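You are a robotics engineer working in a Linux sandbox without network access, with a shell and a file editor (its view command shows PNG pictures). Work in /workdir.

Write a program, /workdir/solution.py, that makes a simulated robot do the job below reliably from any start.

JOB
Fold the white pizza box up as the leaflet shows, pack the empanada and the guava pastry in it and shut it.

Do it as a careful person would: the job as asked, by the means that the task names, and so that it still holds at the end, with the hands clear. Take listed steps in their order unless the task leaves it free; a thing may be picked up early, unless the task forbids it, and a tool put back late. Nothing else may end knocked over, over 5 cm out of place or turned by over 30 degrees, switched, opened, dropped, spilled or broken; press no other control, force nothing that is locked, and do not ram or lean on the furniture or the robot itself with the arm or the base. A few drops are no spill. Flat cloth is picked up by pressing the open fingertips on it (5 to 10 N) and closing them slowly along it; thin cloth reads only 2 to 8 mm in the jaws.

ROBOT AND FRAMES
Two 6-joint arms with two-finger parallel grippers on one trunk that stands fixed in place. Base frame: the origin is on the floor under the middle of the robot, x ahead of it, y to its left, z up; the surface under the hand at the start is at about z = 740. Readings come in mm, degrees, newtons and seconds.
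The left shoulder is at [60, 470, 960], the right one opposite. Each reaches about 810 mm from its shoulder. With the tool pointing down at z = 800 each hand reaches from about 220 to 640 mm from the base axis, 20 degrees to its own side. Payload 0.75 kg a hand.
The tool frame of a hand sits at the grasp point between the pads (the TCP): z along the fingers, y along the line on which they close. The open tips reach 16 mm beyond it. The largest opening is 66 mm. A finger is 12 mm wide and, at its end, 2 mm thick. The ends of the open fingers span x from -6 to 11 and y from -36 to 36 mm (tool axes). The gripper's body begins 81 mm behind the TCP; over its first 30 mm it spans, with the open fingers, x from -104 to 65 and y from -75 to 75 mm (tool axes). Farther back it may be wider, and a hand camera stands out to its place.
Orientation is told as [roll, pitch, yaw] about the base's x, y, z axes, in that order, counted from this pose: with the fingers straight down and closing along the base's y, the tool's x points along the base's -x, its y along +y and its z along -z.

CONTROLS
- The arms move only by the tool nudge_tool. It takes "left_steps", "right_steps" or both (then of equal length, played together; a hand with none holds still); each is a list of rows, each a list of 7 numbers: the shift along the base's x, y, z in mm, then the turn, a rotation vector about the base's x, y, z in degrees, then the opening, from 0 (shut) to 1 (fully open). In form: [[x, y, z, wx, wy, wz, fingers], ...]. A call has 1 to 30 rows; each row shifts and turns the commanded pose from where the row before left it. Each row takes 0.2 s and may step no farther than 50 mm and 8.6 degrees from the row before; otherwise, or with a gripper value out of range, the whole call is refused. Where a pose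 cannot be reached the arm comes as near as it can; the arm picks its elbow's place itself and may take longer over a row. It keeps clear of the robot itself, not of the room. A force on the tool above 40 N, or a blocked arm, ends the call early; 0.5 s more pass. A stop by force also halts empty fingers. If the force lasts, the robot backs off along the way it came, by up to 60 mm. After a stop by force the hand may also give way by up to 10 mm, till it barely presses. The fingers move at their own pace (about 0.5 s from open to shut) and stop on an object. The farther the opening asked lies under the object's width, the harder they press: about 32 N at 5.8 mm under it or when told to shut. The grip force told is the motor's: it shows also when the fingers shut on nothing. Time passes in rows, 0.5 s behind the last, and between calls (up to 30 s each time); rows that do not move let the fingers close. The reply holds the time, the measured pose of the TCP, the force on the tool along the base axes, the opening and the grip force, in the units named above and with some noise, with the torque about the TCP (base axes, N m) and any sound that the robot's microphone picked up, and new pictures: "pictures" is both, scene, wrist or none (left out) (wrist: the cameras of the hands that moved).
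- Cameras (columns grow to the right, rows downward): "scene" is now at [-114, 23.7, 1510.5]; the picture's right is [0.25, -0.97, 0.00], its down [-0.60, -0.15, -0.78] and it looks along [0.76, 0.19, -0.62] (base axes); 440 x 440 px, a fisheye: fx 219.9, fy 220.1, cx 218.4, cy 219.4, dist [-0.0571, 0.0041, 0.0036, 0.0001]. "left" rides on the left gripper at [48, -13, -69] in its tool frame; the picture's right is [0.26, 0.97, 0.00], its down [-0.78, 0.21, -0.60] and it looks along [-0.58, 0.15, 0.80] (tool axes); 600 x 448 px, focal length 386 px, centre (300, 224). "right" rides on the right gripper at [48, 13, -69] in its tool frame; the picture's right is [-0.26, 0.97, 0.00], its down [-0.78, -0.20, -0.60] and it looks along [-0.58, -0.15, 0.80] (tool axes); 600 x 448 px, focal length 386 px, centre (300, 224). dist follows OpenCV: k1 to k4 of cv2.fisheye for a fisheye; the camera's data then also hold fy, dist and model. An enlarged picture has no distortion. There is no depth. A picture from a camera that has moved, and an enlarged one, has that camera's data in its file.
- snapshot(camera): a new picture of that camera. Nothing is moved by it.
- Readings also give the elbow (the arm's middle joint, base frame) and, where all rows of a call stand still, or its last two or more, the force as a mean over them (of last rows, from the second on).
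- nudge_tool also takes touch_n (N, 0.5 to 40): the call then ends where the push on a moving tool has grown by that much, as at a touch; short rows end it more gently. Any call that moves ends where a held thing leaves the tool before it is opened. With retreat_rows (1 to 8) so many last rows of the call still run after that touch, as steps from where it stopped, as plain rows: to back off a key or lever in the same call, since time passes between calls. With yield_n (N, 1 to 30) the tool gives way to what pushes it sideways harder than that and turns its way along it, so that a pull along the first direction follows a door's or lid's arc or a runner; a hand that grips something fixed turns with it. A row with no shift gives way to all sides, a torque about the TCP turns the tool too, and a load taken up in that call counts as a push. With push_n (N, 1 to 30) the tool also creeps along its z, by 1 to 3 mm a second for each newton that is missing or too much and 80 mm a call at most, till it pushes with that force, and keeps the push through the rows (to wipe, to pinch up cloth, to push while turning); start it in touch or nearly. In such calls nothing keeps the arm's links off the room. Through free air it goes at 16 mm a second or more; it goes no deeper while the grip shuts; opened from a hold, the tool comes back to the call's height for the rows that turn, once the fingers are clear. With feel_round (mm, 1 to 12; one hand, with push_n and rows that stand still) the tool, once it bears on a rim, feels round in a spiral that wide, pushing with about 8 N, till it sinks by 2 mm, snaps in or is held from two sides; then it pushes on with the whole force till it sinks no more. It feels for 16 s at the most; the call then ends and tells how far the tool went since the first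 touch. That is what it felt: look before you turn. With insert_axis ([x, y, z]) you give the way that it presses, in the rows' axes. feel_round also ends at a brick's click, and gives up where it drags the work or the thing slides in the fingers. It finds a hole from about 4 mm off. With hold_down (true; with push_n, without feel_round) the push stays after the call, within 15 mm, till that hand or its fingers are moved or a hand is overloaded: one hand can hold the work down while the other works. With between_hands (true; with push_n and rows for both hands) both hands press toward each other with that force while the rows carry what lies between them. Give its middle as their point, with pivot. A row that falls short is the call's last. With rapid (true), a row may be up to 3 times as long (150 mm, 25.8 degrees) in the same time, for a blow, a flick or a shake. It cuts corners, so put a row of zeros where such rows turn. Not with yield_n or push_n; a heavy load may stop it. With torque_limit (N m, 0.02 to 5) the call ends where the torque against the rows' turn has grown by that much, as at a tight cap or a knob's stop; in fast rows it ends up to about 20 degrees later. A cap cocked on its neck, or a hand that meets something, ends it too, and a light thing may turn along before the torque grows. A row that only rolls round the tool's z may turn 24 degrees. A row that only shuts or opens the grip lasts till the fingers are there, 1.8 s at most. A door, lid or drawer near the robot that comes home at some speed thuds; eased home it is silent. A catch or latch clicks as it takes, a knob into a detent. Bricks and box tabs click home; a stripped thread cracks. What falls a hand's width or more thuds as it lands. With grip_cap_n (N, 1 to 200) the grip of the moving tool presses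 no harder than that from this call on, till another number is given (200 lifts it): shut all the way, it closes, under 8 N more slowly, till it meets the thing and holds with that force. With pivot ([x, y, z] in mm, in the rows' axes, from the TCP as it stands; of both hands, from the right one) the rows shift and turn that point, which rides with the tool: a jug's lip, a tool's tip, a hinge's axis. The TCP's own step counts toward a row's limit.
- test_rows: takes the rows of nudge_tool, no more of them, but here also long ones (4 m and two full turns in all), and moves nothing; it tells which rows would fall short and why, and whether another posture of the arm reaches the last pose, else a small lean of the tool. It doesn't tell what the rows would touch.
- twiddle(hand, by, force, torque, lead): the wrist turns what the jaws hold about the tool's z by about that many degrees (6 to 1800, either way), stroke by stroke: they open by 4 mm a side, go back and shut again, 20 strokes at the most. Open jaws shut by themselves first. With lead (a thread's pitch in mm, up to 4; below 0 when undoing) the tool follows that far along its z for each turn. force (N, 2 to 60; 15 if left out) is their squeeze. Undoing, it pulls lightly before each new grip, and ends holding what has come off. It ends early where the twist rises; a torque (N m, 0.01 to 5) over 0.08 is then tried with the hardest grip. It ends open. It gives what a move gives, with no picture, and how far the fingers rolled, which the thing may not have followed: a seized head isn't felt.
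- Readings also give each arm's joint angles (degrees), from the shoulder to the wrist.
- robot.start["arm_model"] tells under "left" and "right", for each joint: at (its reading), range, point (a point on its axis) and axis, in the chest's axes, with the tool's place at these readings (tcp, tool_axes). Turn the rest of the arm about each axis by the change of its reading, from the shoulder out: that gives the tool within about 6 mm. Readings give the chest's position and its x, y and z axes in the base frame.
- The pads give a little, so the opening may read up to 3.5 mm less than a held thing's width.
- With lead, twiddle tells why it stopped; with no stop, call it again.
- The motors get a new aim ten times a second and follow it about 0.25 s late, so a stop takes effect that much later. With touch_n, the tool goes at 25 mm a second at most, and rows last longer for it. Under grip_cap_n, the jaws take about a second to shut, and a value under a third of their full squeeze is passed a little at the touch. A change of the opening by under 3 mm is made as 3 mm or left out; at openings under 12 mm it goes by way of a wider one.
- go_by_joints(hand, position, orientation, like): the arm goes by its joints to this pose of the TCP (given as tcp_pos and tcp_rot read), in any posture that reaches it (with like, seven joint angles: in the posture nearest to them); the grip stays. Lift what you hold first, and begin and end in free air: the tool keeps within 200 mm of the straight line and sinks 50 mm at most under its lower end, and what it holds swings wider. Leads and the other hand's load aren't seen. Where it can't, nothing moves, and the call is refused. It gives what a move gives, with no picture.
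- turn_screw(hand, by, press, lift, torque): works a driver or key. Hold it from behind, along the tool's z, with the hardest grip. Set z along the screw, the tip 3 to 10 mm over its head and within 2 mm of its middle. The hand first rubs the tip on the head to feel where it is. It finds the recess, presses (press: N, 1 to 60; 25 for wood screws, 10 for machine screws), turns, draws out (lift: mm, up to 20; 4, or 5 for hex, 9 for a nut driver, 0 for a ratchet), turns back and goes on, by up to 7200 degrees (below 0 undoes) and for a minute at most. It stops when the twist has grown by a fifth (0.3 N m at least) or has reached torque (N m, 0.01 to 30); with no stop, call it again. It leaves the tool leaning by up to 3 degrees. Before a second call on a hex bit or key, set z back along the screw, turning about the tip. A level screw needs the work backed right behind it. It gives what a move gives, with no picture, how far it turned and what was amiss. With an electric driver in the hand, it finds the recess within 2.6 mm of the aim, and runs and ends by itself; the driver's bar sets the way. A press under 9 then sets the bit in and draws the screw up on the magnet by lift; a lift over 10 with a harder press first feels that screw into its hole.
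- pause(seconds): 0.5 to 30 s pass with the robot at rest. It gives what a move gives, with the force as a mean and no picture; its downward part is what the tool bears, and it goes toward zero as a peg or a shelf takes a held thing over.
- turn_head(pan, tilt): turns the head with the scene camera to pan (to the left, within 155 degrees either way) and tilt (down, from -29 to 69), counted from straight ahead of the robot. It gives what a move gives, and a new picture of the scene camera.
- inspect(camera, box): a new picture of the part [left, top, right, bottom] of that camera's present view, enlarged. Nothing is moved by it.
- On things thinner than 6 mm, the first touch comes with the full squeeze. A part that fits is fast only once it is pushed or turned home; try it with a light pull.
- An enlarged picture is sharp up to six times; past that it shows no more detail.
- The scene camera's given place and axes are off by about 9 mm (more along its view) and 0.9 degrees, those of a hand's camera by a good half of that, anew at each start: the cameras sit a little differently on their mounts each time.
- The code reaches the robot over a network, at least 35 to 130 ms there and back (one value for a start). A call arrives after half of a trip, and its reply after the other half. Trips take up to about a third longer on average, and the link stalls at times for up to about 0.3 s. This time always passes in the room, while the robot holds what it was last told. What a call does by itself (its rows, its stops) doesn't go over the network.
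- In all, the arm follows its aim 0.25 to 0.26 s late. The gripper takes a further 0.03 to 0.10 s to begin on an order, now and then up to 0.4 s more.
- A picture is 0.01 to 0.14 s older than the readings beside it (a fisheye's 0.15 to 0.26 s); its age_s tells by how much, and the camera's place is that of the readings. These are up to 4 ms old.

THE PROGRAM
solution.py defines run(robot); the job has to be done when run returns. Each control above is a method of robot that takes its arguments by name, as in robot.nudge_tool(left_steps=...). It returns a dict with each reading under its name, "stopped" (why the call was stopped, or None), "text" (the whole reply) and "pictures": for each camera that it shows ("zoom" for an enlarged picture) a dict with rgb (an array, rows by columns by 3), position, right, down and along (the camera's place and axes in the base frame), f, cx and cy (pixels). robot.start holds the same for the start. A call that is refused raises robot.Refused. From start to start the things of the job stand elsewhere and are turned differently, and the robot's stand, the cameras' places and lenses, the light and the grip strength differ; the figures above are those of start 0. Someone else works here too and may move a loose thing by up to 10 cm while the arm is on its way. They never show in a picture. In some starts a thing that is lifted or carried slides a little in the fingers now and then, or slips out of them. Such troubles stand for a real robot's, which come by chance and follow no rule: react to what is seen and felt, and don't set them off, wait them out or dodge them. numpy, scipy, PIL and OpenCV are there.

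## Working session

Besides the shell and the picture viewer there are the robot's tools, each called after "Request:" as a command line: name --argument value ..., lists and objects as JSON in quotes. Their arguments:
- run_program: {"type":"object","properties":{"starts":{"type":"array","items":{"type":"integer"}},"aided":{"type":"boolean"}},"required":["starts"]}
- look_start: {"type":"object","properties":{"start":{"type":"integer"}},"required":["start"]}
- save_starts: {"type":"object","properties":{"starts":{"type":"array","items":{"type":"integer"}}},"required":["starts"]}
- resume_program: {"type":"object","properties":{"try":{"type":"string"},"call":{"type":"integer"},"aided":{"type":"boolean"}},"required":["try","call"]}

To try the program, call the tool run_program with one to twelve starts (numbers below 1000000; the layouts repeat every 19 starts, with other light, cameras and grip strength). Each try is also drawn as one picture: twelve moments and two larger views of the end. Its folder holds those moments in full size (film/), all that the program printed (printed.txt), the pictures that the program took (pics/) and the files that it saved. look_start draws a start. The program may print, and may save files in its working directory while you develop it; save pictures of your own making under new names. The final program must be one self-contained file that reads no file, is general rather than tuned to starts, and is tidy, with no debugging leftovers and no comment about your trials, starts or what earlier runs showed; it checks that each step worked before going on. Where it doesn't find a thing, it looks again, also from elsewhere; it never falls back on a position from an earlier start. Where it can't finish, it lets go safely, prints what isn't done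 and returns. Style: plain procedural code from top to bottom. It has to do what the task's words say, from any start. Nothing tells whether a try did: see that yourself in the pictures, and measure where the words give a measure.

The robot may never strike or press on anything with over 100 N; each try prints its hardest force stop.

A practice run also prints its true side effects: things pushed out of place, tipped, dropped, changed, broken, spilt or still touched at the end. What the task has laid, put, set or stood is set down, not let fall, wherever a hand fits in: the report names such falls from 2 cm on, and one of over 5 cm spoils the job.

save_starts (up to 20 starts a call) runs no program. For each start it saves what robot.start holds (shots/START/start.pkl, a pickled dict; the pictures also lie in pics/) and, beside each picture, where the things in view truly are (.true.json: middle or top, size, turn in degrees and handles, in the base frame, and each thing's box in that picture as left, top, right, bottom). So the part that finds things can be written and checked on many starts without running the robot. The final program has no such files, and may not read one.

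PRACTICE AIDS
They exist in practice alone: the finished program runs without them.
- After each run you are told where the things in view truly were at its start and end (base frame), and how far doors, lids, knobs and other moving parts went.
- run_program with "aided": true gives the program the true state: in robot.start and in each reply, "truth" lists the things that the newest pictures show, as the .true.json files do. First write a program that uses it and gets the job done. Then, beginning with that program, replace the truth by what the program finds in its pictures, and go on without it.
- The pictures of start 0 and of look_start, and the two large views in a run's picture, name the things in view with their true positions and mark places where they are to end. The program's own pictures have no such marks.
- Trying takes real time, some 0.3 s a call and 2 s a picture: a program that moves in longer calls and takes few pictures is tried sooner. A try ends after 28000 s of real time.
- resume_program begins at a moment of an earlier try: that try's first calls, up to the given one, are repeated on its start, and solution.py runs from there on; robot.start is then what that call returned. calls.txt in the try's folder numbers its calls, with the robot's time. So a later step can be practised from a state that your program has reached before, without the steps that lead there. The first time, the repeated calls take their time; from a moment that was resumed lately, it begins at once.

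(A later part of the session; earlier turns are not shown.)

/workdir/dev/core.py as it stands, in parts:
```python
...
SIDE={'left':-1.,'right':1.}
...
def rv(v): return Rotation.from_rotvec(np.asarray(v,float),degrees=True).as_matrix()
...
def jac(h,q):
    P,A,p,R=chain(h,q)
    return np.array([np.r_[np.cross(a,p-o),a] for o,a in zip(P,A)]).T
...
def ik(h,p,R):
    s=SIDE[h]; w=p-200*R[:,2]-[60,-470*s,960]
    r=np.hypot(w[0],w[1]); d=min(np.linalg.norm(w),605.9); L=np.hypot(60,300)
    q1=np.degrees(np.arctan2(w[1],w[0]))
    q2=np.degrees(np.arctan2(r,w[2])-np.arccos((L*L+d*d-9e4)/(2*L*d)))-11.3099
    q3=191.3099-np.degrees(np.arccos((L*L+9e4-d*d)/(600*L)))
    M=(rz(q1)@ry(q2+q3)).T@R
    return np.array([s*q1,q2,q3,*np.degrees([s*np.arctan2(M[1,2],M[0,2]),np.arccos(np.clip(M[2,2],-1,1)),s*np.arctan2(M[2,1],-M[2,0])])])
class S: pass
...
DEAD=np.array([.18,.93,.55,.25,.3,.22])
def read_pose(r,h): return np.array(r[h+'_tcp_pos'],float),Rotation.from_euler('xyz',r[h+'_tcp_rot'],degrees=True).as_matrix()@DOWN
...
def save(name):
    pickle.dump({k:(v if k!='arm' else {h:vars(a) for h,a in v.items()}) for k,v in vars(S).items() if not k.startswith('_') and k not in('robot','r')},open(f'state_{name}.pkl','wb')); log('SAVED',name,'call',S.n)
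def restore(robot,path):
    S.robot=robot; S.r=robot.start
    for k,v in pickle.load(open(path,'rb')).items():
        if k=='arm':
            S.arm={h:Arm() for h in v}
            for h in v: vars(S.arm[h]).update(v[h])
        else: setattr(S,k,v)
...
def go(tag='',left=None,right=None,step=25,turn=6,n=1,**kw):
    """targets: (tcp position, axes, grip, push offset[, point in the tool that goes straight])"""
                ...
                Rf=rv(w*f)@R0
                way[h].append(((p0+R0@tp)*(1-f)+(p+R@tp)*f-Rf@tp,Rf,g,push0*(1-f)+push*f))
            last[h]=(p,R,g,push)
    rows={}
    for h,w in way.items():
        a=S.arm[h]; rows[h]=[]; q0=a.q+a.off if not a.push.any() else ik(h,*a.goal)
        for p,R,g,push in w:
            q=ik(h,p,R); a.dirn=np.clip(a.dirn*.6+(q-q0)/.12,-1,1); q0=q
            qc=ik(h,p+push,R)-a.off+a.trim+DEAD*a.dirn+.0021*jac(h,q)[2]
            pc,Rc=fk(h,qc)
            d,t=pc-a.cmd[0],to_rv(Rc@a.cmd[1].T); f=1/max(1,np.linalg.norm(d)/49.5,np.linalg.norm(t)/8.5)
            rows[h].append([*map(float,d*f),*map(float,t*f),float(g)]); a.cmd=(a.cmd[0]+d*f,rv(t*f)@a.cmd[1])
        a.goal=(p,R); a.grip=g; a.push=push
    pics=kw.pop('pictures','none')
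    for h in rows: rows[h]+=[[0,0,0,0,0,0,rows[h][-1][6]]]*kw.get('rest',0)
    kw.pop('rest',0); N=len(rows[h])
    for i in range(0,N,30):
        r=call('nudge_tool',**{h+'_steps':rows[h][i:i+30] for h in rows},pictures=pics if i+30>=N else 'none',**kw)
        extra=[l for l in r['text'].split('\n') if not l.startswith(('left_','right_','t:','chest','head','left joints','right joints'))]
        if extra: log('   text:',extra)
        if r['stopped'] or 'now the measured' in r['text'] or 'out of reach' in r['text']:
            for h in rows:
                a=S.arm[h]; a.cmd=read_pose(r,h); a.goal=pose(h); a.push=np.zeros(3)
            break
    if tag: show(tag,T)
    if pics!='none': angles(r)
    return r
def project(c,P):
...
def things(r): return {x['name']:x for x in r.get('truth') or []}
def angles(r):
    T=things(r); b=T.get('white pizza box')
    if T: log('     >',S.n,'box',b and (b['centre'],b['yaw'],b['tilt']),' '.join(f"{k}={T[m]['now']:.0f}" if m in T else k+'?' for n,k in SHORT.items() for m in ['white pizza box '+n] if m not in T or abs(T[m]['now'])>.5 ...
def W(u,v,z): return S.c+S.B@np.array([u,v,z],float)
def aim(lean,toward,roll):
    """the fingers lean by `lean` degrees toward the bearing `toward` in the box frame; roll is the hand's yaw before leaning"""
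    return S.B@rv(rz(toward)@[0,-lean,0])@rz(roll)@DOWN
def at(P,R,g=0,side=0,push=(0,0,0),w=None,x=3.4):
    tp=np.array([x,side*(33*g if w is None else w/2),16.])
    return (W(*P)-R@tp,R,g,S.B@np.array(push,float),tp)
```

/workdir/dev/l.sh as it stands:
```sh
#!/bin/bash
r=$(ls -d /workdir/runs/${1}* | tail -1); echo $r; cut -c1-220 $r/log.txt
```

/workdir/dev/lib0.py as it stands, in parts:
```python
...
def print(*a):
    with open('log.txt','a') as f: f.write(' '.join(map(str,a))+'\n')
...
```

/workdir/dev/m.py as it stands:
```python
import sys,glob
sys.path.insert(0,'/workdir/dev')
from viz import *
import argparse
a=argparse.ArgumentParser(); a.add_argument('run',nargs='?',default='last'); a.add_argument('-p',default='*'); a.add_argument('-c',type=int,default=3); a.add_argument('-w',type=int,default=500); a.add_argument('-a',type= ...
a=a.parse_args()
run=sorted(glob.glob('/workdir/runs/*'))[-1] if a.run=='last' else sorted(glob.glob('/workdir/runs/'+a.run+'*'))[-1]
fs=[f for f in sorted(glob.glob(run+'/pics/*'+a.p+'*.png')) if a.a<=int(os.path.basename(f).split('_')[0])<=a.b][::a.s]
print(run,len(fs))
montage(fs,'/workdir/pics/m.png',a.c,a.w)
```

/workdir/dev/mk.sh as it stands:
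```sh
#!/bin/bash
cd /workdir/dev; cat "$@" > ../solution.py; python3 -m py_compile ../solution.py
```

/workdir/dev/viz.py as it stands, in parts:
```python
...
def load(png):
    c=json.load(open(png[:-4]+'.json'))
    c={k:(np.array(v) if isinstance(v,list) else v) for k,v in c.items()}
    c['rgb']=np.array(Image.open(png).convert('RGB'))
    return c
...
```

View /workdir/pics/m.png

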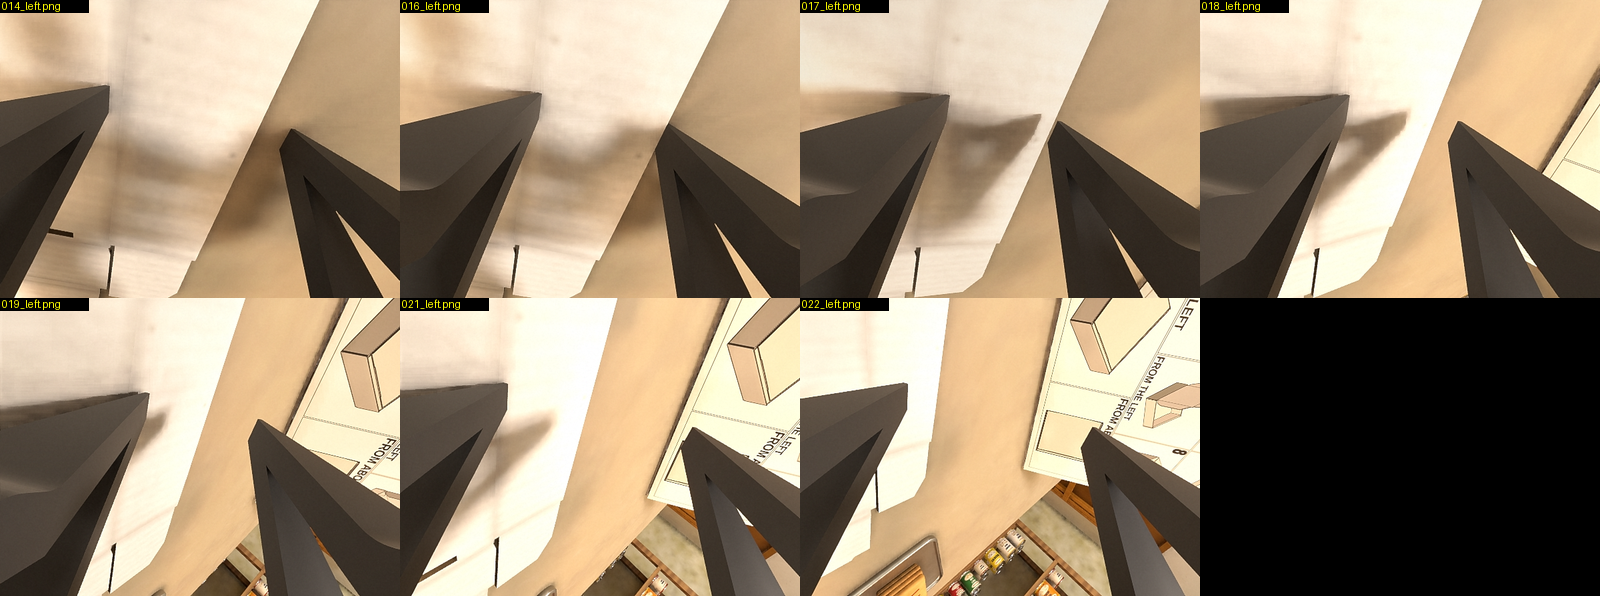

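```bash
cd /workdir/dev; python3 - <<'E'
s=open('core.py').read()
s=s.replace("    if pics!='none': angles(r)\n","    if tag: angles(r)\n")
s=s.replace("f=1/max(1,np.linalg.norm(d)/49.5,np.linalg.norm(t)/8.5)","f=1/max(1,np.linalg.norm(d)/49.5/fast,np.linalg.norm(t)/8.5/fast)")
s=s.replace("    rows={}\n","    rows={}; fast=3 if kw.get('rapid') else 1\n")
s=s.replace("""f"{k}={T[m]['now']:.0f}" if""","""f"{k}={T[m]['now']:.1f}" if""").replace("abs(T[m]['now'])>.5","abs(T[m]['now'])>.15")
open('core.py','w').write(s)
E
cat > e6.py <<'E'
def run(robot):
    restore(robot,'/workdir/runs/010_start9/state_a.pkl')
    RH=aim(30,90,0)
    R0=S.B@rv([-12,0,0])@S.B.T@aim(0,0,-90)
    R0=aim(14,180,-90)
    go('pre',left=at((136,70,25),R0,1,1),right=at((0,-50,25),RH,1),step=40,pictures='scene')
    go('hold',left=[at((136,70,4),R0,1,1),at((136,70,.5),R0,1,1,push=(0,0,-2))],right=[at((0,-50,8),RH,1),at((0,-50,5),RH,1,push=(0,0,-16))],step=8)
    save('b')
    go('push',left=at((129,70,.5),R0,1,1,push=(-14,0,-2)),n=3,pictures='wrist')
    go('flick',left=at((105,70,42),R0,1,1,push=(-14,0,0)),step=60,pictures='wrist')
    go('up',left=at((120,70,80),R0,1,1),pictures='wrist')
    go('wait',left=at((120,70,80),R0,1,1),n=10)
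E
./mk.sh core.py see.py cal.py e6.py
```

```text
(no output)
```

Request:
resume_program --try "010_start9" --call 8 --aided true

```text
start 9: the program ran to its end; ended at 28 s after 6 calls; force stops 0; side effects: takeout is still touched; picture: runs/013_start9/film.png
truly, at the start (base frame, mm): white pizza box middle [366.0, 150.0, 741.0], turned -13.0 degrees; empanada middle [306.0, -184.0, 755.0], turned -84.0 degrees; white pizza box inside top [367.0, 152.0, 743.0], turned -13.0 degrees; guava pastry middle [406.0, -183.0, 755.0], turned -94.0 degrees; small baking sheet middle [356.0, -184.0, 744.0], turned -90.0 degrees; white pizza box inner wall middle [330.0, -11.0, 741.0], turned to 0.0 degrees (shut 90.0, open 0.0); white pizza box wall top middle [336.0, 16.0, 741.0], turned to -0.0 degrees (shut 90.0, open 0.0); white pizza box front wall middle [342.0, 42.0, 741.0], turned to -0.0 degrees (shut 90.0, open 0.0); white pizza box right front ear middle [444.0, 17.0, 741.0], turned to -0.0 degrees (shut 90.0, open 0.0); white pizza box left side middle [263.0, 174.0, 741.0], turned to 0.0 degrees (shut 90.0, open 0.0); white pizza box left front ear middle [239.0, 64.0, 741.0], turned to -0.0 degrees (shut 90.0, open 0.0); white pizza box back wall middle [391.0, 258.0, 741.0], turned to -0.0 degrees (shut 90.0, open 0.0); white pizza box right side middle [469.0, 127.0, 741.0], turned to 0.0 degrees (shut 90.0, open 0.0); white pizza box left back ear middle [288.0, 281.0, 741.0], turned to 0.0 degrees (shut 90.0, open 0.0); white pizza box right back ear middle [494.0, 235.0, 741.0], turned to 0.0 degrees (shut 90.0, open 0.0); white pizza box lid middle [414.0, 361.0, 741.0], turned to 0.0 degrees (shut 90.0, open 0.0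)
truly, at the end (base frame, mm): white pizza box middle [360.0, 167.0, 742.0], turned -6.0 degrees; empanada middle [306.0, -184.0, 755.0], turned -84.0 degrees; white pizza box inside top [360.0, 169.0, 743.0], turned -6.0 degrees; guava pastry middle [406.0, -183.0, 755.0], turned -94.0 degrees; white pizza box front wall middle [348.0, 57.0, 742.0], turned to 0.4 degrees (shut 90.0, open 0.0); white pizza box wall top middle [346.0, 30.0, 742.0], turned to 0.0 degrees (shut 90.0, open 0.0); white pizza box inner wall middle [343.0, 3.0, 742.0], turned to -0.0 degrees (shut 90.0, open 0.0); white pizza box right side middle [465.0, 156.0, 742.0], turned to 0.9 degrees (shut 90.0, open 0.0); white pizza box right front ear middle [453.0, 45.0, 742.0], turned to 0.3 degrees (shut 90.0, open 0.0); white pizza box right back ear middle [477.0, 266.0, 742.0], turned to 0.0 degrees (shut 90.0, open 0.0); white pizza box left front ear middle [243.0, 67.0, 742.0], turned to 0.4 degrees (shut 90.0, open 0.0); white pizza box left side middle [255.0, 179.0, 742.0], turned to 0.2 degrees (shut 90.0, open 0.0); white pizza box back wall middle [372.0, 278.0, 742.0], turned to -0.1 degrees (shut 90.0, open 0.0); white pizza box right lid wing middle [478.0, 376.0, 742.0], turned to 0.0 degrees (shut 90.0, open 0.0); white pizza box left back ear middle [267.0, 288.0, 742.0], turned to 0.0 degrees (shut 90.0, open 0.0); white pizza box lid middle [383.0, 383.0, 741.0], turned to 0.0 degrees (shut 90.0, open 0.0)
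truly, parts that move: white pizza box inner wall turns from 90 (shut) to 0 (open) degrees: 0 at the start, 0 to 0 on the way, -0 at the end; white pizza box wall top turns from 90 (shut) to 0 (open) degrees: -0 at the start, -0 to -0 on the way, 0 at the end; white pizza box front wall turns from 90 (shut) to 0 (open) degrees: -0 at the start, -0 to 0.4 on the way, 0.4 at the end; white pizza box right front ear turns from 90 (shut) to 0 (open) degrees: -0 at the start, -0 to 0.3 on the way, 0.3 at the end; white pizza box left side turns from 90 (shut) to 0 (open) degrees: 0 at the start, 0 to 0.2 on the way, 0.2 at the end; white pizza box left front ear turns from 90 (shut) to 0 (open) degrees: -0 at the start, -0 to 0.4 on the way, 0.4 at the end; white pizza box back wall turns from 90 (shut) to 0 (open) degrees: -0 at the start, -0.1 to -0 on the way, -0.1 at the end; white pizza box right side turns from 90 (shut) to 0 (open) degrees: 0 at the start, 0 to 0.9 on the way, 0.9 at the end
```

```bash
cd /workdir; dev/l.sh;  python3 dev/m.py -p left -a 1 -c 3 -w 500
```

```text
/workdir/runs/013_start9
9 pre l at [136.   71.3  24.7] err [ 0.   1.3 -0.3] F [-15.2   4.6   1.7] w 65.9 reach 548 
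9 pre r at [  0.8 -45.9  29. ] err [0.8 4.1 4. ] F [ -3.5 -11.9   4.1] w 65.9 reach 542 
     > 9 box ([366.0, 150.0, 741.0], -13.0, 0) FLAP? LW?
10 hold l at [135.8  70.4   0.4] err [-0.2  0.4 -0.1] F [-8.5  5.3  7.5] w 65.6 reach 549 
10 hold r at [  3.4 -36.3  19.2] err [ 3.4 13.7 14.2] F [ -5.2 -19.3  25.2] w 65.6 reach 545 
     > 10 box ([372.0, 162.0, 741.0], -13.0, 0) FW=0.4 FLAP? LW?
SAVED b call 10
11 push l at [123.4  77.9   0.7] err [-5.6  7.9  0.2] F [22.2 -2.3 -2.9] w 65.9 reach 531 
     > 11 box ([367.0, 166.0, 741.0], -9.0, 0) FW=0.4 FLAP? LW?
12 flick l at [90.4 69.5 34.5] err [-14.6  -0.5  -7.5] F [11.4 -3.5 -3.3] w 65.9 reach 508 
     > 12 box ([360.0, 167.0, 742.0], -6.0, 0) LS=0.2 RS=0.9 LFE=0.4 RFE=0.3 FW=0.4 FLAP? LW?
13 up l at [123.   70.2  91.3] err [ 3.   0.2 11.3] F [-12.2   2.7  -0.1] w 65.9 reach 538 
     > 13 box ([360.0, 167.0, 742.0], -6.0, 0) LS=0.2 RS=0.9 LFE=0.4 RFE=0.3 FW=0.4 FLAP? LW?
14 wait l at [121.3  70.8  81. ] err [1.3 0.8 1. ] F [ 7.9 -2.1  0.9] w 65.9 reach 539 
     > 14 box ([360.0, 167.0, 742.0], -6.0, 0) LS=0.2 RS=0.9 LFE=0.4 RFE=0.3 FW=0.4 FLAP? LW?
/workdir/runs/013_start9 3
```

View /workdir/pics/m.png

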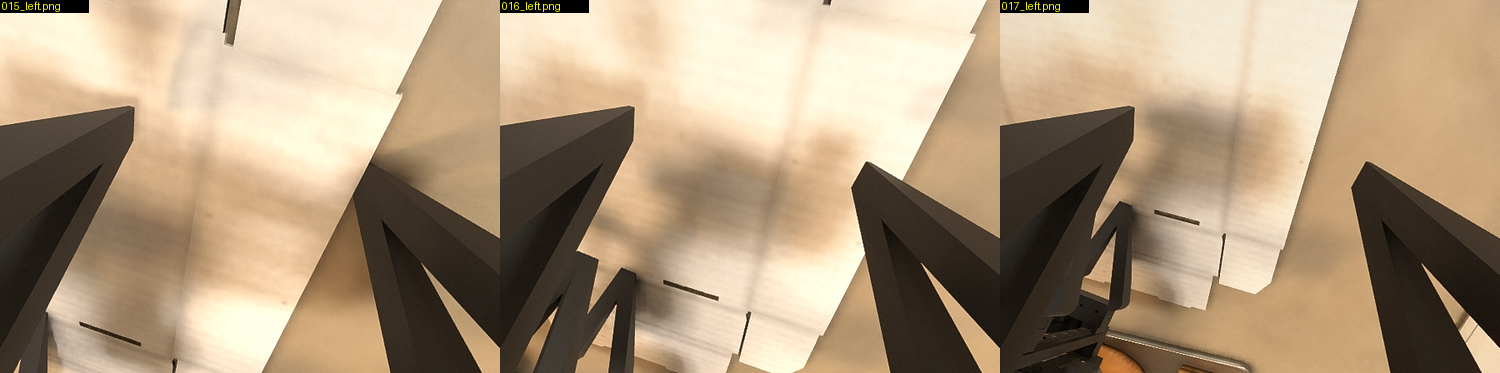

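```bash
cd /workdir; cat dev/e4.py; cut -c1-170 runs/007_start12/log.txt | tail -50; cut -c1-170 runs/005_start8/log.txt | tail -40
```

```text
def run(robot):
    init(robot); S.c=np.array([401,3,740.]); S.B=rz(-3.2)
    S.arm['right'].off=np.array([.49,.13,-.19,-.4,-.46,-1.5]); S.arm['left'].off=np.array([.88,-.57,.85,-1.04,-1.75,2])
    head(20,55)
    RR=aim(30,90,90)
    jump('left',*at((0,350,150),aim(20,-90,0))[:2]); jump('right',*at((0,0,120),RR)[:2])
    go('pre',right=at((0,60,20),RR,1))
    go('hold',right=[at((0,60,4),RR,1),at((0,60,4),RR,1,push=(0,0,-12))],step=8)
    save('a')
    for lean,u in ((50,0),(30,0)):
        RL=aim(lean,-90,0)
        go('pre',left=at((u,348,25),RL,1,1))
        go('low',left=at((u,348,6),RL,1,1),step=8)
        go('dn',left=at((u,346,0),RL,1,1,push=(0,0,-3)),step=3,pictures='wrist')
        for v in (338,332,326):
            go('v%d'%v,left=at((u,v,0),RL,1,1,push=(0,0,-2)),step=3,pictures='wrist')
        for v,z in ((326,4),(324,10),(315,20),(300,28)):
            go('z%d'%z,left=at((u,v,z),RL,1,1),step=3,pictures='wrist')
        zoom(W(0,300,20))
        go('back',left=[at((u,330,28),RL,1,1),at((u,360,40),RL,1,1)],pictures='wrist')
        if things(S.r)['white pizza box lid flap']['now']>5: break
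5 hold r at [ 3.1 66.5  6. ] err [3.1 6.5 2. ] F [ -7.  -10.    9.6] w 65.9 reach 549 
SAVED a call 5
6 pre l at [ -0.2 348.1  24.4] err [-0.2  0.1 -0.6] F [-8.5 -1.9  3.5] w 65.9 reach 373 
7 low l at [  1.2 348.5   4.4] err [ 1.2  0.5 -1.6] F [-6.9 -0.9  4.4] w 65.9 reach 376 
8 dn l at [  2.  348.7   2.1] err [2.  2.7 2.1] F [-11.9   6.2  22.2] w 64.4 reach 376 
     > 8 box ([403.0, 7.0, 741.0], -4.0, 0) LFE? IW?
9 v338 l at [  2.  348.7   2.2] err [ 2.  10.7  2.2] F [-1.  15.4 14.9] w 65.1 reach 375 
     > 9 box ([403.0, 7.0, 741.0], -4.0, 0) LFE? IW?
10 v332 l at [  4.1 339.    2.9] err [4.1 7.  2.9] F [1.5 9.  6.4] w 65.9 reach 375 
     > 10 box ([403.0, 7.0, 741.0], -4.0, 0) LFE? IW?
11 v326 l at [  6.5 337.7   2.7] err [ 6.5 11.7  2.7] F [ 3.6 14.4  9.2] w 65.9 reach 375 
     > 11 box ([404.0, 6.0, 741.0], -4.0, 0) LFE? IW?
12 z4 l at [  3.  337.4   2.7] err [ 3.  11.4 -1.3] F [ 9.7 10.4 -6.1] w 65.9 reach 373 
     > 12 box ([404.0, 6.0, 741.0], -4.0, 0) LFE? IW?
13 z10 l at [  1.8 336.9   7.1] err [ 1.8 12.9 -2.9] F [ 9.2 14.  -7.4] w 65.9 reach 372 
     > 13 box ([404.0, 5.0, 741.0], -4.0, 0) LFE? IW? LID=1
14 z20 l at [  4.8 332.2  16.3] err [ 4.8 17.2 -3.7] F [ 9.2 17.  -5.1] w 65.9 reach 371 
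     > 14 box ([404.0, 1.0, 741.0], -4.0, 0) LFE? IW? LID=3 FLAP=2
15 z28 l at [ -1.1 299.9  25.6] err [-1.1 -0.1 -2.4] F [ 7.2  0.4 -5.9] w 65.9 reach 371 
     > 15 box ([404.0, -3.0, 741.0], -4.0, 0) LFE? IW?
     > 16 box ([404.0, -3.0, 741.0], -4.0, 0) LFE? IW?
17 back l at [ -1.3 360.1  37.1] err [-1.3  0.1 -2.9] F [-1.8 -1.9 -6.6] w 65.9 reach 375 
     > 17 box ([404.0, -3.0, 741.0], -4.0, 0) LFE? IW?
18 pre l at [ -2.1 349.1  22.7] err [-2.1  1.1 -2.3] F [-0.9 -0.5 -6.2] w 65.9 reach 369 
19 low l at [ -0.2 349.2   5.3] err [-0.2  1.2 -0.7] F [-6.1  2.3  4.3] w 65.9 reach 369 
20 dn l at [ -0.1 348.6   2.1] err [-0.1  2.6  2.1] F [-12.1   8.4  21. ] w 65.9 reach 369 
     > 20 box ([404.0, -3.0, 741.0], -4.0, 0) RFE? IW?
21 v338 l at [  1.1 347.6   2. ] err [1.1 9.6 2. ] F [-16.7  14.2  19.2] w 65.9 reach 371 
     > 21 box ([404.0, -3.0, 741.0], -4.0, 0) RFE? IW?
22 v332 l at [  1.4 347.2   2. ] err [ 1.4 15.2  2. ] F [-18.3  21.1  25.2] w 65.9 reach 371 
     > 22 box ([404.0, -3.0, 741.0], -5.0, 0) RFE? IW?
   text: ['stops so far: 1, the hardest at 43 N', 'stopped in row 2 (left hand): the force on the tool passed its limit at 43 N (the readings are from after the stop); th
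23 v326 l at [  1.3 346.7   2. ] err [ 1.3 20.7  2. ] F [-0.2 -1.7  0.7] w 65.9 reach 371 stopped in row 2 (left hand): the force on the tool passed its limit at 43 N (th
     > 23 box ([404.0, -3.0, 741.0], -5.0, 0) RFE? IW?
   text: ['stops so far: 1, the hardest at 43 N']
24 z4 l at [  0.7 347.1  10.6] err [ 0.7 21.1  6.6] F [ 8.3 -1.8 -6.1] w 65.9 reach 371 
     > 24 box ([404.0, -2.0, 741.0], -5.0, 0) RFE? IW?
   text: ['stops so far: 1, the hardest at 43 N']
25 z10 l at [ -0.2 345.8  16.2] err [-0.2 21.8  6.2] F [ 3.9 -0.3 -6.5] w 65.9 reach 371 
     > 25 box ([404.0, -2.0, 741.0], -5.0, 0) RFE? IW?
   text: ['stops so far: 1, the hardest at 43 N']
26 z20 l at [ -0.5 337.3  24.8] err [-0.5 22.3  4.8] F [ 0.6  0.4 -5.9] w 65.9 reach 371 
     > 26 box ([404.0, -2.0, 741.0], -5.0, 0) RFE? IW?
   text: ['stops so far: 1, the hardest at 43 N']
27 z28 l at [ -1.  322.6  33.2] err [-1.  22.6  5.2] F [ 1.1  0.9 -6.2] w 65.9 reach 371 
     > 27 box ([404.0, -2.0, 741.0], -5.0, 0) RFE? IW?
     > 28 box ([404.0, -2.0, 741.0], -5.0, 0) RFE? IW?
   text: ['stops so far: 1, the hardest at 43 N']
29 back l at [ -4.7 381.9  44.3] err [-4.7 21.9  4.3] F [ 7.2  0.5 -5.6] w 65.9 reach 368 
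     > 29 box ([404.0, -2.0, 741.0], -5.0, 0) RFE? IW?
2 pre l p [332.  102.1 825.3] err [-2.1 -0.  11.4] rerr [-0.9 -0.2  0.2] F [ 2.5 -2.1  2.6] w 0.0 gf 25.7 stop: None
2 pre r p [422.6 -62.  827.2] err [-4.3 -5.4  2.2] rerr [-0.   0.9 -0.5] F [-11.2  -9.9   1.3] w 66.0 gf 0.0 stop: None
3 down l p [331.5 103.4 780.9] err [-2.6  1.3 12. ] rerr [-1.2 -0.2  0.3] F [ 1.4 -0.7  4.1] w 0.0 gf 25.8 stop: None
3 down r p [423.8 -60.  781.5] err [-3.1 -3.4  1.5] rerr [ 0.3  0.9 -0.2] F [-3.9 -3.2  3.4] w 66.0 gf 0.1 stop: None
4 z6 l p [330.1 104.7 758. ] err [-4.   2.6 12.1] rerr [-1.   0.   0.3] F [-0.4  0.3  4.4] w 0.0 gf 25.7 stop: None
4 z6 r p [423.  -60.2 771.4] err [-3.9 -3.6  0.4] rerr [ 0.2  1.  -0.2] F [-8.6 -6.3  3.8] w 66.0 gf 0.1 stop: None
5 z0 l p [330.2 104.1 756. ] err [-3.9  2.  16.1] rerr [-1.5  0.   0.4] F [-4.9  7.2 13.2] w 0.0 gf 25.5 stop: None
5 z0 r p [423.6 -60.1 771. ] err [-3.3 -3.5  6. ] rerr [ 0.4  1.1 -0.4] F [-11.9 -12.1  11.5] w 65.3 gf 0.1 stop: None
6 z-6 l p [331.4 102.  755.6] err [-2.7 -0.1 21.7] rerr [-2.  -0.1  0.5] F [-8.3 11.4 22.7] w 0.0 gf 25.6 stop: None
6 z-6 r p [424.5 -59.8 770.8] err [-2.4 -3.2 11.8] rerr [ 0.6  1.1 -0.7] F [-14.8 -15.6  18.6] w 64.8 gf 0.1 stop: None
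    7 box ([333.0, 29.0, 741.0], -17.0, 0) BW=0 FW=0 IW=-0 LBE=0 LW=0 LS=0 LID=-0 RBE=0 RFE=-0 RW=-0 RS=0 WT=-0
8 z r p [424.7 -59.5 770.9] err [-2.2 -2.9  5.9] rerr [ 0.7  1.1 -0.7] F [-9.2 -8.8 11.4] w 64.9 gf 0.0 stop: None
9 u132 r p [423.8 -59.2 770.2] err [ 9.3 -6.4  5.2] rerr [ 1.  -0.1 -1.1] F [12.   2.3  9.8] w 65.8 gf 0.0 stop: None
    9 box ([333.0, 28.0, 741.0], -17.0, 0) BW=0 FW=0 IW=-0 LBE=0 LW=0 LS=0 LID=-0 RBE=0 RFE=-0 RW=-0 RS=0 WT=-0
10 u122 r p [420.8 -58.8 770.1] err [15.9 -9.   5.1] rerr [ 1.3 -1.  -1.5] F [17.3  2.9  7.6] w 66.0 gf 0.2 stop: None
    10 box ([334.0, 28.0, 741.0], -17.0, 0) BW=0 FW=0 IW=-0 LBE=0 LW=0 LS=0 LID=-0 RBE=0 RFE=-0 RW=-0 RS=0 WT=-0
11 u116 r p [417.  -57.9 770.1] err [17.8 -9.8  5.1] rerr [ 1.2 -1.  -1.6] F [18.6  3.7  6.3] w 66.0 gf 0.1 stop: None
    11 box ([334.0, 28.0, 741.0], -17.0, 0) BW=0 FW=0 IW=-0 LBE=0 LW=0 LS=0 LID=-0 RBE=0 RFE=-0 RW=-0 RS=0 WT=-0
12 u110 r p [415.6 -58.3 770. ] err [ 22.2 -12.    5. ] rerr [ 1.2 -1.5 -1.8] F [22.5  3.9  3.8] w 66.0 gf 0.3 stop: None
    12 box ([333.0, 27.0, 741.0], -17.0, 0) BW=0 FW=0 IW=-0 LBE=0 LW=0 LS=0 LID=-0 RBE=0 RFE=-0 RW=-0 RS=0 WT=-0
13 a10 r p [413.  -60.3 769.9] err [ 19.6 -14.   -5.1] rerr [ 0.5 -0.7 -2. ] F [19.6  3.  -0.9] w 66.0 gf 0.2 stop: None
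    13 box ([332.0, 27.0, 741.0], -18.0, 0) BW=0 FW=0 IW=-0 LBE=0 LW=0 LS=0 LID=-0 RBE=0 RFE=-0 RW=-0 RS=0 WT=-0
14 a20 r p [407.9 -63.7 770.6] err [ 14.5 -17.4 -14.4] rerr [-0.5  0.5 -2. ] F [18.4  2.2 -5.6] w 66.0 gf 0.6 stop: None
    14 box ([329.0, 25.0, 741.0], -19.0, 0) BW=0 FW=0 IW=-0 LBE=0 LW=0 LS=0 LID=-0 RBE=0 RFE=-0 RW=-0 RS=0 WT=-0
15 a30 r p [403.6 -66.3 775.5] err [ 14.  -21.1 -19.5] rerr [-1.1  1.1 -2.1] F [18.7  0.9 -8.6] w 66.0 gf 0.4 stop: None
    15 box ([327.0, 25.0, 741.0], -21.0, 0) BW=0 FW=0 IW=-0 LBE=0 LW=0 LS=0 LID=-0 RBE=0 RFE=-0 RW=-0 RS=6 WT=-0
16 a40 r p [379.9 -49.7 787.4] err [ -4.   -6.3 -17.6] rerr [-0.7  1.9 -0. ] F [10.3  8.6 -6. ] w 66.0 gf 0.1 stop: None
    16 box ([325.0, 24.0, 741.0], -22.0, 0) BW=0 FW=0 IW=-0 LBE=0 LW=0 LS=0 LID=-0 RBE=0 RFE=-0 RW=-0 RS=0 WT=-0
17 a50 r p [371.4 -46.8 798.6] err [ -2.9  -6.3 -16.4] rerr [-0.7  2.  -0.2] F [ 9.4  8.5 -5.7] w 66.0 gf 0.1 stop: None
    17 box ([325.0, 24.0, 741.0], -22.0, 0) BW=0 FW=0 IW=-0 LBE=0 LW=0 LS=0 LID=-0 RBE=0 RFE=-0 RW=-0 RS=0 WT=-0
    18 box ([325.0, 24.0, 741.0], -22.0, 0) BW=0 FW=0 IW=-0 LBE=0 LW=0 LS=0 LID=-0 RBE=0 RFE=-0 RW=-0 RS=0 WT=-0
```

```bash
cd /workdir/dev; cat > e6.py <<'E'
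def run(robot):
    restore(robot,'/workdir/runs/010_start9/state_a.pkl')
    RH=aim(10,-90,-90)
    R0=aim(25,90,0)
    go('pre',right=at((0,-195,25),R0,1,-1),left=at((0,0,25),RH,1),step=40,pictures='scene')
    go('hold',right=[at((0,-195,4),R0,1,-1),at((0,-195,.8),R0,1,-1,push=(0,0,-2))],left=[at((0,0,8),RH,1),at((0,0,3),RH,1,push=(0,0,-12))],step=8)
    save('b')
    H=at((0,0,3),RH,1,push=(0,-8,-12))
    go('push',right=at((0,-186,.8),R0,1,-1,push=(0,12,-2)),left=H,n=3,pictures='wrist')
    for z in (1,3,5,7,7,7,7,9,11,11,11,13,15,15,15,18,21,24):
        go('z%d'%z,right=at((0,-186,z),R0,1,-1,push=(0,12,0)))
        if z>9 and things(S.r)['white pizza box front wall']['now']<1: break
E
./mk.sh core.py see.py cal.py e6.py
```

```text
(no output)
```

Request:
resume_program --try "010_start9" --call 8 --aided true

```text
start 9: the program ran to its end; ended at 31 s after 12 calls; force stops 1, the hardest at 40 N; side effects: takeout is still touched; picture: runs/014_start9/film.png
truly, at the start (base frame, mm): white pizza box middle [366.0, 150.0, 741.0], turned -13.0 degrees; empanada middle [306.0, -184.0, 755.0], turned -84.0 degrees; white pizza box inside top [367.0, 152.0, 743.0], turned -13.0 degrees; guava pastry middle [406.0, -183.0, 755.0], turned -94.0 degrees; small baking sheet middle [356.0, -184.0, 744.0], turned -90.0 degrees; white pizza box inner wall middle [330.0, -11.0, 741.0], turned to 0.0 degrees (shut 90.0, open 0.0); white pizza box wall top middle [336.0, 16.0, 741.0], turned to -0.0 degrees (shut 90.0, open 0.0); white pizza box front wall middle [342.0, 42.0, 741.0], turned to -0.0 degrees (shut 90.0, open 0.0); white pizza box right front ear middle [444.0, 17.0, 741.0], turned to -0.0 degrees (shut 90.0, open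 0.0); white pizza box left side middle [263.0, 174.0, 741.0], turned to 0.0 degrees (shut 90.0, open 0.0); white pizza box left front ear middle [239.0, 64.0, 741.0], turned to -0.0 degrees (shut 90.0, open 0.0); white pizza box back wall middle [391.0, 258.0, 741.0], turned to -0.0 degrees (shut 90.0, open 0.0); white pizza box right side middle [469.0, 127.0, 741.0], turned to 0.0 degrees (shut 90.0, open 0.0); white pizza box left back ear middle [288.0, 281.0, 741.0], turned to 0.0 degrees (shut 90.0, open 0.0); white pizza box right back ear middle [494.0, 235.0, 741.0], turned to 0.0 degrees (shut 90.0, open 0.0); white pizza box lid middle [414.0, 361.0, 741.0], turned to 0.0 degrees (shut 90.0, open 0.0)
truly, at the end (base frame, mm): white pizza box middle [374.0, 160.0, 741.0], turned -12.0 degrees; empanada middle [306.0, -184.0, 755.0], turned -84.0 degrees; white pizza box inside top [375.0, 161.0, 743.0], turned -12.0 degrees; guava pastry middle [406.0, -183.0, 755.0], turned -94.0 degrees; white pizza box inner wall middle [339.0, -1.0, 744.0], turned to 0.8 degrees (shut 90.0, open 0.0); white pizza box wall top middle [345.0, 25.0, 742.0], turned to 1.0 degrees (shut 90.0, open 0.0); white pizza box front wall middle [351.0, 52.0, 742.0], turned to 0.9 degrees (shut 90.0, open 0.0); white pizza box left side middle [271.0, 182.0, 742.0], turned to 0.1 degrees (shut 90.0, open 0.0); white pizza box right side middle [477.0, 137.0, 742.0], turned to 0.2 degrees (shut 90.0, open 0.0); white pizza box right front ear middle [453.0, 27.0, 742.0], turned to 0.1 degrees (shut 90.0, open 0.0); white pizza box left front ear middle [247.0, 73.0, 742.0], turned to 0.1 degrees (shut 90.0, open 0.0); white pizza box back wall middle [398.0, 268.0, 741.0], turned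 to 0.0 degrees (shut 90.0, open 0.0); white pizza box left back ear middle [295.0, 290.0, 742.0], turned to 0.3 degrees (shut 90.0, open 0.0); white pizza box right back ear middle [501.0, 245.0, 742.0], turned to 0.2 degrees (shut 90.0, open 0.0); small baking sheet middle [356.0, -184.0, 744.0], turned -90.0 degrees; white pizza box lid middle [421.0, 371.0, 741.0], turned to -0.0 degrees (shut 90.0, open 0.0)
truly, parts that move: white pizza box inner wall turns from 90 (shut) to 0 (open) degrees: 0 at the start, -0.1 to 0.8 on the way, 0.8 at the end; white pizza box wall top turns from 90 (shut) to 0 (open) degrees: -0 at the start, -0.1 to 1 on the way, 1 at the end; white pizza box front wall turns from 90 (shut) to 0 (open) degrees: -0 at the start, -0 to 1.6 on the way, 0.9 at the end; white pizza box right front ear turns from 90 (shut) to 0 (open) degrees: -0 at the start, -0 to 0.1 on the way, 0.1 at the end; white pizza box left side turns from 90 (shut) to 0 (open) degrees: 0 at the start, 0 to 0.1 on the way, 0.1 at the end; white pizza box left front ear turns from 90 (shut) to 0 (open) degrees: -0 at the start, -0 to 0.1 on the way, 0.1 at the end; white pizza box back wall turns from 90 (shut) to 0 (open) degrees: -0 at the start, -0 to 0.1 on the way, 0 at the end; white pizza box right side turns from 90 (shut) to 0 (open) degrees: 0 at the start, 0 to 0.2 on the way, 0.2 at the end
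```

```bash
cd /workdir; dev/l.sh
```

```text
/workdir/runs/014_start9
9 pre l at [ 1.2 -0.5 24.5] err [ 1.2 -0.5 -0.5] F [-8.5  4.4  2.1] w 65.9 reach 421 
9 pre r at [   0.8 -194.3   25.5] err [0.8 0.7 0.5] F [0.6 1.6 4.4] w 65.9 reach 448 
     > 9 box ([366.0, 150.0, 741.0], -13.0, 0) FLAP? LW? RW?
10 hold l at [ 2.3 -1.7  4. ] err [ 2.3 -1.7  1. ] F [-13.5  11.4  27.2] w 65.3 reach 420 
10 hold r at [  -0.4 -196.3   -1.1] err [-0.4 -1.3 -1.9] F [ -2.9 -10.4   8. ] w 65.9 reach 447 
     > 10 box ([370.0, 147.0, 741.0], -13.0, 0) RS=0.2 LBE=0.2 FW=0.2 FLAP? LW? RW?
SAVED b call 10
   text: ['stops so far: 1, the hardest at 40 N', 'stopped in row 3 (right hand): the force on the tool passed its limit at 40 N (the readings are from after the stop); the commanded pose is now the measured one']
11 push l at [ 4.7 -2.5  4.3] err [0. 0. 0.] F [-0.9 -0.4  3.1] w 65.9 reach 422 stopped in row 3 (right hand): the force on the tool passed its limit at 40 N (the readings are from after the stop); the commanded pose is
11 push r at [   2.5 -186.9   -1.1] err [0. 0. 0.] F [1.3 3.  6.7] w 65.9 reach 463 stopped in row 3 (right hand): the force on the tool passed its limit at 40 N (the readings are from after the stop); the commanded pose
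     > 11 box ([372.0, 147.0, 741.0], -12.0, 0) RS=0.2 LBE=0.3 RBE? FLAP? RW?
   text: ['stops so far: 1, the hardest at 40 N']
12 z1 r at [   4.3 -178.4    2.9] err [4.3 7.6 1.9] F [-0.1 -8.1 -4.1] w 65.9 reach 464 
     > 12 box ([374.0, 155.0, 741.0], -12.0, 0) RS=0.2 LBE=0.3 RBE? FW=1.6 WT=0.7 IW=0.5 FLAP? RW?
   text: ['stops so far: 1, the hardest at 40 N']
13 z3 r at [   1.  -173.3    5.8] err [ 1.  12.7  2.8] F [ 0.6  0.5 -5.1] w 65.9 reach 466 
     > 13 box ([374.0, 160.0, 741.0], -12.0, 0) RS=0.2 LBE=0.3 RBE? FW=0.9 WT=1.0 IW=0.8 FLAP? LW?
   text: ['stops so far: 1, the hardest at 40 N']
14 z5 r at [   1.6 -171.4    8.5] err [ 1.6 14.6  3.5] F [ 0.5 -0.3 -6.7] w 65.9 reach 466 
     > 14 box ([374.0, 160.0, 741.0], -12.0, 0) RS=0.2 LBE=0.3 RBE? FW=0.9 WT=1.0 IW=0.8 FLAP? LW?
   text: ['stops so far: 1, the hardest at 40 N']
15 z7 r at [   2.1 -171.3   11.5] err [ 2.1 14.7  4.5] F [-0.4 -0.7 -5.8] w 65.9 reach 468 
     > 15 box ([374.0, 160.0, 741.0], -12.0, 0) RS=0.2 LBE=0.3 RBE? FW=0.9 WT=1.0 IW=0.8 FLAP? LW?
   text: ['stops so far: 1, the hardest at 40 N']
16 z7 r at [   2.2 -171.    11.8] err [ 2.2 15.   4.8] F [-0.7  0.4 -3.4] w 65.9 reach 468 
     > 16 box ([374.0, 160.0, 741.0], -12.0, 0) RS=0.2 LBE=0.3 RBE? FW=0.9 WT=1.0 IW=0.8 FLAP? RW?
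   text: ['stops so far: 1, the hardest at 40 N']
17 z7 r at [   2.  -169.8   12.3] err [ 2.  16.2  5.3] F [-0.3 -2.3 -2.6] w 65.9 reach 468 
     > 17 box ([374.0, 160.0, 741.0], -12.0, 0) RS=0.2 LBE=0.3 RBE? FW=0.9 WT=1.0 IW=0.8 FLAP? RW?
   text: ['stops so far: 1, the hardest at 40 N']
18 z7 r at [   2.3 -169.2   12.7] err [ 2.3 16.8  5.7] F [-0.   0.6 -3.1] w 65.9 reach 468 
     > 18 box ([374.0, 160.0, 741.0], -12.0, 0) RS=0.2 LBE=0.3 RBE? FW=0.9 WT=1.0 IW=0.8 FLAP? RW?
   text: ['stops so far: 1, the hardest at 40 N']
19 z9 r at [   2.5 -170.1   13.6] err [ 2.5 15.9  4.6] F [ 0.4 -0.6 -4.9] w 65.9 reach 469 
     > 19 box ([374.0, 160.0, 741.0], -12.0, 0) RS=0.2 LBE=0.3 RBE? FW=0.9 WT=1.0 IW=0.8 FLAP? RW?
   text: ['stops so far: 1, the hardest at 40 N']
20 z11 r at [   2.7 -169.8   16.1] err [ 2.7 16.2  5.1] F [-0.8 -1.  -6.2] w 65.9 reach 469 
     > 20 box ([374.0, 160.0, 741.0], -12.0, 0) RS=0.2 LBE=0.3 RBE? FW=0.9 WT=1.0 IW=0.8 FLAP? RW?
```

```bash
cd /workdir; cat > dev/a10.py <<'E'
exec(open('/workdir/dev/core.py').read())
np.set_printoptions(precision=3)
D,P,T=pickle.load(open('runs/006_start12/data.pkl','rb'))
print(len(D),D[0].keys(),{k:(v if not isinstance(v,dict) else '..') for k,v in D[5]['left'].items()})
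E
python3 dev/a10.py; cat dev/e3.py | head -40
```

```text
224 dict_keys(['left', 'right', 't', 'text', 'pics']) {'cmd': array([ 46.668,  10.633, 116.922, -10.776,  35.051, -53.657]), 'q': array([ 46.3,  10.6, 114.9,  -7.5,  38.9, -57. ]), 'F': [3.1, -4.0, 0.8], 'T': [0.21, 0.1, 0.02], 'p': [357.0, 183.0, 878.2], 'rot': [16.2, -3.2, -108.8]}
def run(robot):
    init(robot); boxframe()
    rng=np.random.default_rng(1)
    D=[]; P=[]
    def rec(r):
        D.append({h:dict(cmd=ik(h,*S.cmd[h][:2]),q=joints(r,h),F=r[h+'_wrist_force'],T=r[h+'_ft_torque'],p=r[h+'_tcp_pos'],rot=r[h+'_tcp_rot']) for h in SGN}|dict(t=r['t'],text=r['text'],pics=r.get('pictures')))
    go('',left=([300,480,1000],rpy(0,0,0),1),right=([300,-420,1000],rpy(0,0,0),1))
    head(5,55)
    for v in (-120,60,240):
        P.append(zoom(W(0,v,0),42)['pictures']['zoom'])
    P.append(zoom(W(0,70,0),80)['pictures']['zoom'])
    for h in SGN:
        s=SGN[h]; o='left' if h=='right' else 'right'
        go('',**{o:([300,450*s,1000],rpy(0,0,0),1)})
        k=0
        while k<28:
            R=rv([s*rng.uniform(-5,45),rng.uniform(-25,20),0])@rpy(0,0,s*rng.uniform(0,110))
            cam=np.array([-.58,-.15*s,.8]); a=R@cam
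            if a[2]>-0.45: continue
            p=W(rng.uniform(-50,50),rng.uniform(-120,100) if s>0 else rng.uniform(0,250),0)-a*rng.uniform(130,260)
            q=ik(h,p,R)
            if q is None or q[2]<28 or q[4]>120 or abs(q[5])>165 or q[4]<15 or p[2]<830 or p[0]<250 or p[0]>480: continue
            k+=1
            rec(go('',pictures='wrist',**{h:(p,R,1)}))
            q=ik(h,*S.cmd[h][:2])
            for j in range(3):
                q=q+rng.normal(size=6)*rng.choice([.4,1,2.5])*[1,.5,.7,1.5,1.5,1.5]
                rec(go('',n=int(rng.choice([1,2,4])),pictures='wrist' if j==2 else 'none',**{h:(*fk(h,q),1)}))
    pickle.dump((D,P,things(robot.start)),open('data.pkl','wb'))
```

```bash
cd /workdir; cat > dev/a10.py <<'E'
exec(open('/workdir/dev/core.py').read())
np.set_printoptions(precision=3)
D,P,T=pickle.load(open('runs/006_start12/data.pkl','rb'))
for h in SIDE:
    E,TQ,JZ=[],[],[]
    for d in (D[:112] if h=='left' else D[112:]):
        e=d[h]; p,R=read_pose({h+'_tcp_pos':e['p'],h+'_tcp_rot':e['rot']},h); q=ik(h,p,R); J=jac(h,q)
        tq=J.T@np.r_[np.array(e['F'])/1000,e['T']]
        E.append(q-e['cmd']); TQ.append(tq); JZ.append(J[2])
    E,TQ,JZ=map(np.array,(E,TQ,JZ))
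    for j in range(6):
        ok=abs(E[:,j])<2.5
        A=np.c_[E[ok,j],JZ[ok,j]/1000,np.ones(ok.sum())]
        x=np.linalg.lstsq(A,TQ[ok,j],rcond=None)[0]
        print(h,j,ok.sum(),'Nm/deg, N sag, const',x,'res %.3f'%np.std(A@x-TQ[ok,j]),'sd tq %.2f'%TQ[ok,j].std(),'range',np.percentile(TQ[ok,j],[3,97]))
E
python3 dev/a10.py
```

```text
left 0 112 Nm/deg, N sag, const [0.78  0.    0.531] res 0.494 sd tq 0.54 range [-0.723  1.308]
left 1 110 Nm/deg, N sag, const [0.406 0.262 0.681] res 0.954 sd tq 1.03 range [-1.69   2.214]
left 2 110 Nm/deg, N sag, const [ 1.026 -7.295 -1.241] res 2.022 sd tq 2.25 range [-3.04   3.777]
left 3 94 Nm/deg, N sag, const [-0.058 -3.195  0.136] res 0.271 sd tq 0.29 range [-0.598  0.425]
left 4 88 Nm/deg, N sag, const [-0.378  9.071  0.566] res 1.198 sd tq 1.27 range [-1.904  2.207]
left 5 95 Nm/deg, N sag, const [-0.006  0.    -0.004] res 0.043 sd tq 0.04 range [-0.088  0.069]
right 0 112 Nm/deg, N sag, const [0.527 0.    0.19 ] res 0.538 sd tq 0.55 range [-0.991  1.116]
right 1 112 Nm/deg, N sag, const [ 0.482 -2.283 -0.787] res 1.106 sd tq 1.18 range [-1.83   2.375]
right 2 112 Nm/deg, N sag, const [ 2.808 -2.288 -1.454] res 1.908 sd tq 2.63 range [-3.387  4.358]
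right 3 112 Nm/deg, N sag, const [-0.047 -2.721  0.126] res 0.278 sd tq 0.29 range [-0.621  0.432]
right 4 112 Nm/deg, N sag, const [-0.227  1.604  0.189] res 1.530 sd tq 1.54 range [-2.16   3.268]
right 5 112 Nm/deg, N sag, const [-0.005  0.     0.001] res 0.044 sd tq 0.04 range [-0.089  0.085]
```

```bash
cd /workdir/dev; python3 - <<'E'
s=open('core.py').read()
s=s.replace("""            qc=ik(h,p+push,R)-a.off+a.trim+DEAD*a.dirn+.0021*jac(h,q)[2]
""","""            J=jac(h,q); qc=q-a.off+DEAD*a.dirn+.0021*J[2]+np.degrees(J.T@np.r_[push,np.cross(R@a.tip,push)]/STIFF)
""")
s=s.replace("DEAD=np","STIFF=np.array([120,700,600,30,110,30])*1e3\nDEAD=np")
s=s.replace("extra=[l for l in r['text'].split('\\n') if not l.startswith((","extra=[l for l in r['text'].split('\\n') if not l.startswith(('stops so',")
open('core.py','w').write(s)
E
cat > e6.py <<'E'
def run(robot):
    restore(robot,'/workdir/runs/010_start9/state_a.pkl')
    RH=aim(28,90,90)
    R0=aim(14,180,-90)
    go('pre',left=at((138,10,25),R0,1,1),step=40)
    go('pre',right=at((-40,-30,25),RH,1),step=40,pictures='scene')
    go('hold',left=[at((138,10,4),R0,1,1),at((138,10,.5),R0,1,1,push=(0,0,-3))],right=[at((-40,-30,8),RH,1),at((-40,-30,4.5),RH,1,push=(0,0,-20))],step=8)
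    save('b')
    H=at((-40,-30,4.5),RH,1,push=(8,0,-20))
    go('push',left=at((129,10,.5),R0,1,1,push=(-10,0,-3)),right=H,n=3,pictures='wrist')
    for z in (.5,2,4,4,4,6,8,10):
        go('z%d'%z,left=at((129,10,z),R0,1,1,push=(-10,0,0)))
    go('out',left=[at((129,10,14),R0,1,1),at((138,10,12),R0,1,1),at((138,10,.5),R0,1,1,push=(0,0,-3))],right=at((-40,-30,4.5),RH,1,push=(0,0,-20)),step=8)
    go('push',left=at((129,10,.5),R0,1,1,push=(-12,0,-3)),right=H,n=3,pictures='wrist')
    for a in (0,3,6,10,15,22,30,40):
        go('a%d'%a,left=at((81.5+47.5*np.cos(np.radians(a)),10,.5+47.5*np.sin(np.radians(a))),R0,1,1,push=(-10,0,0)))
    go('out',left=at((140,10,30),R0,1,1),pictures='wrist')
E
./mk.sh core.py see.py cal.py e6.py
```

```text
(no output)
```

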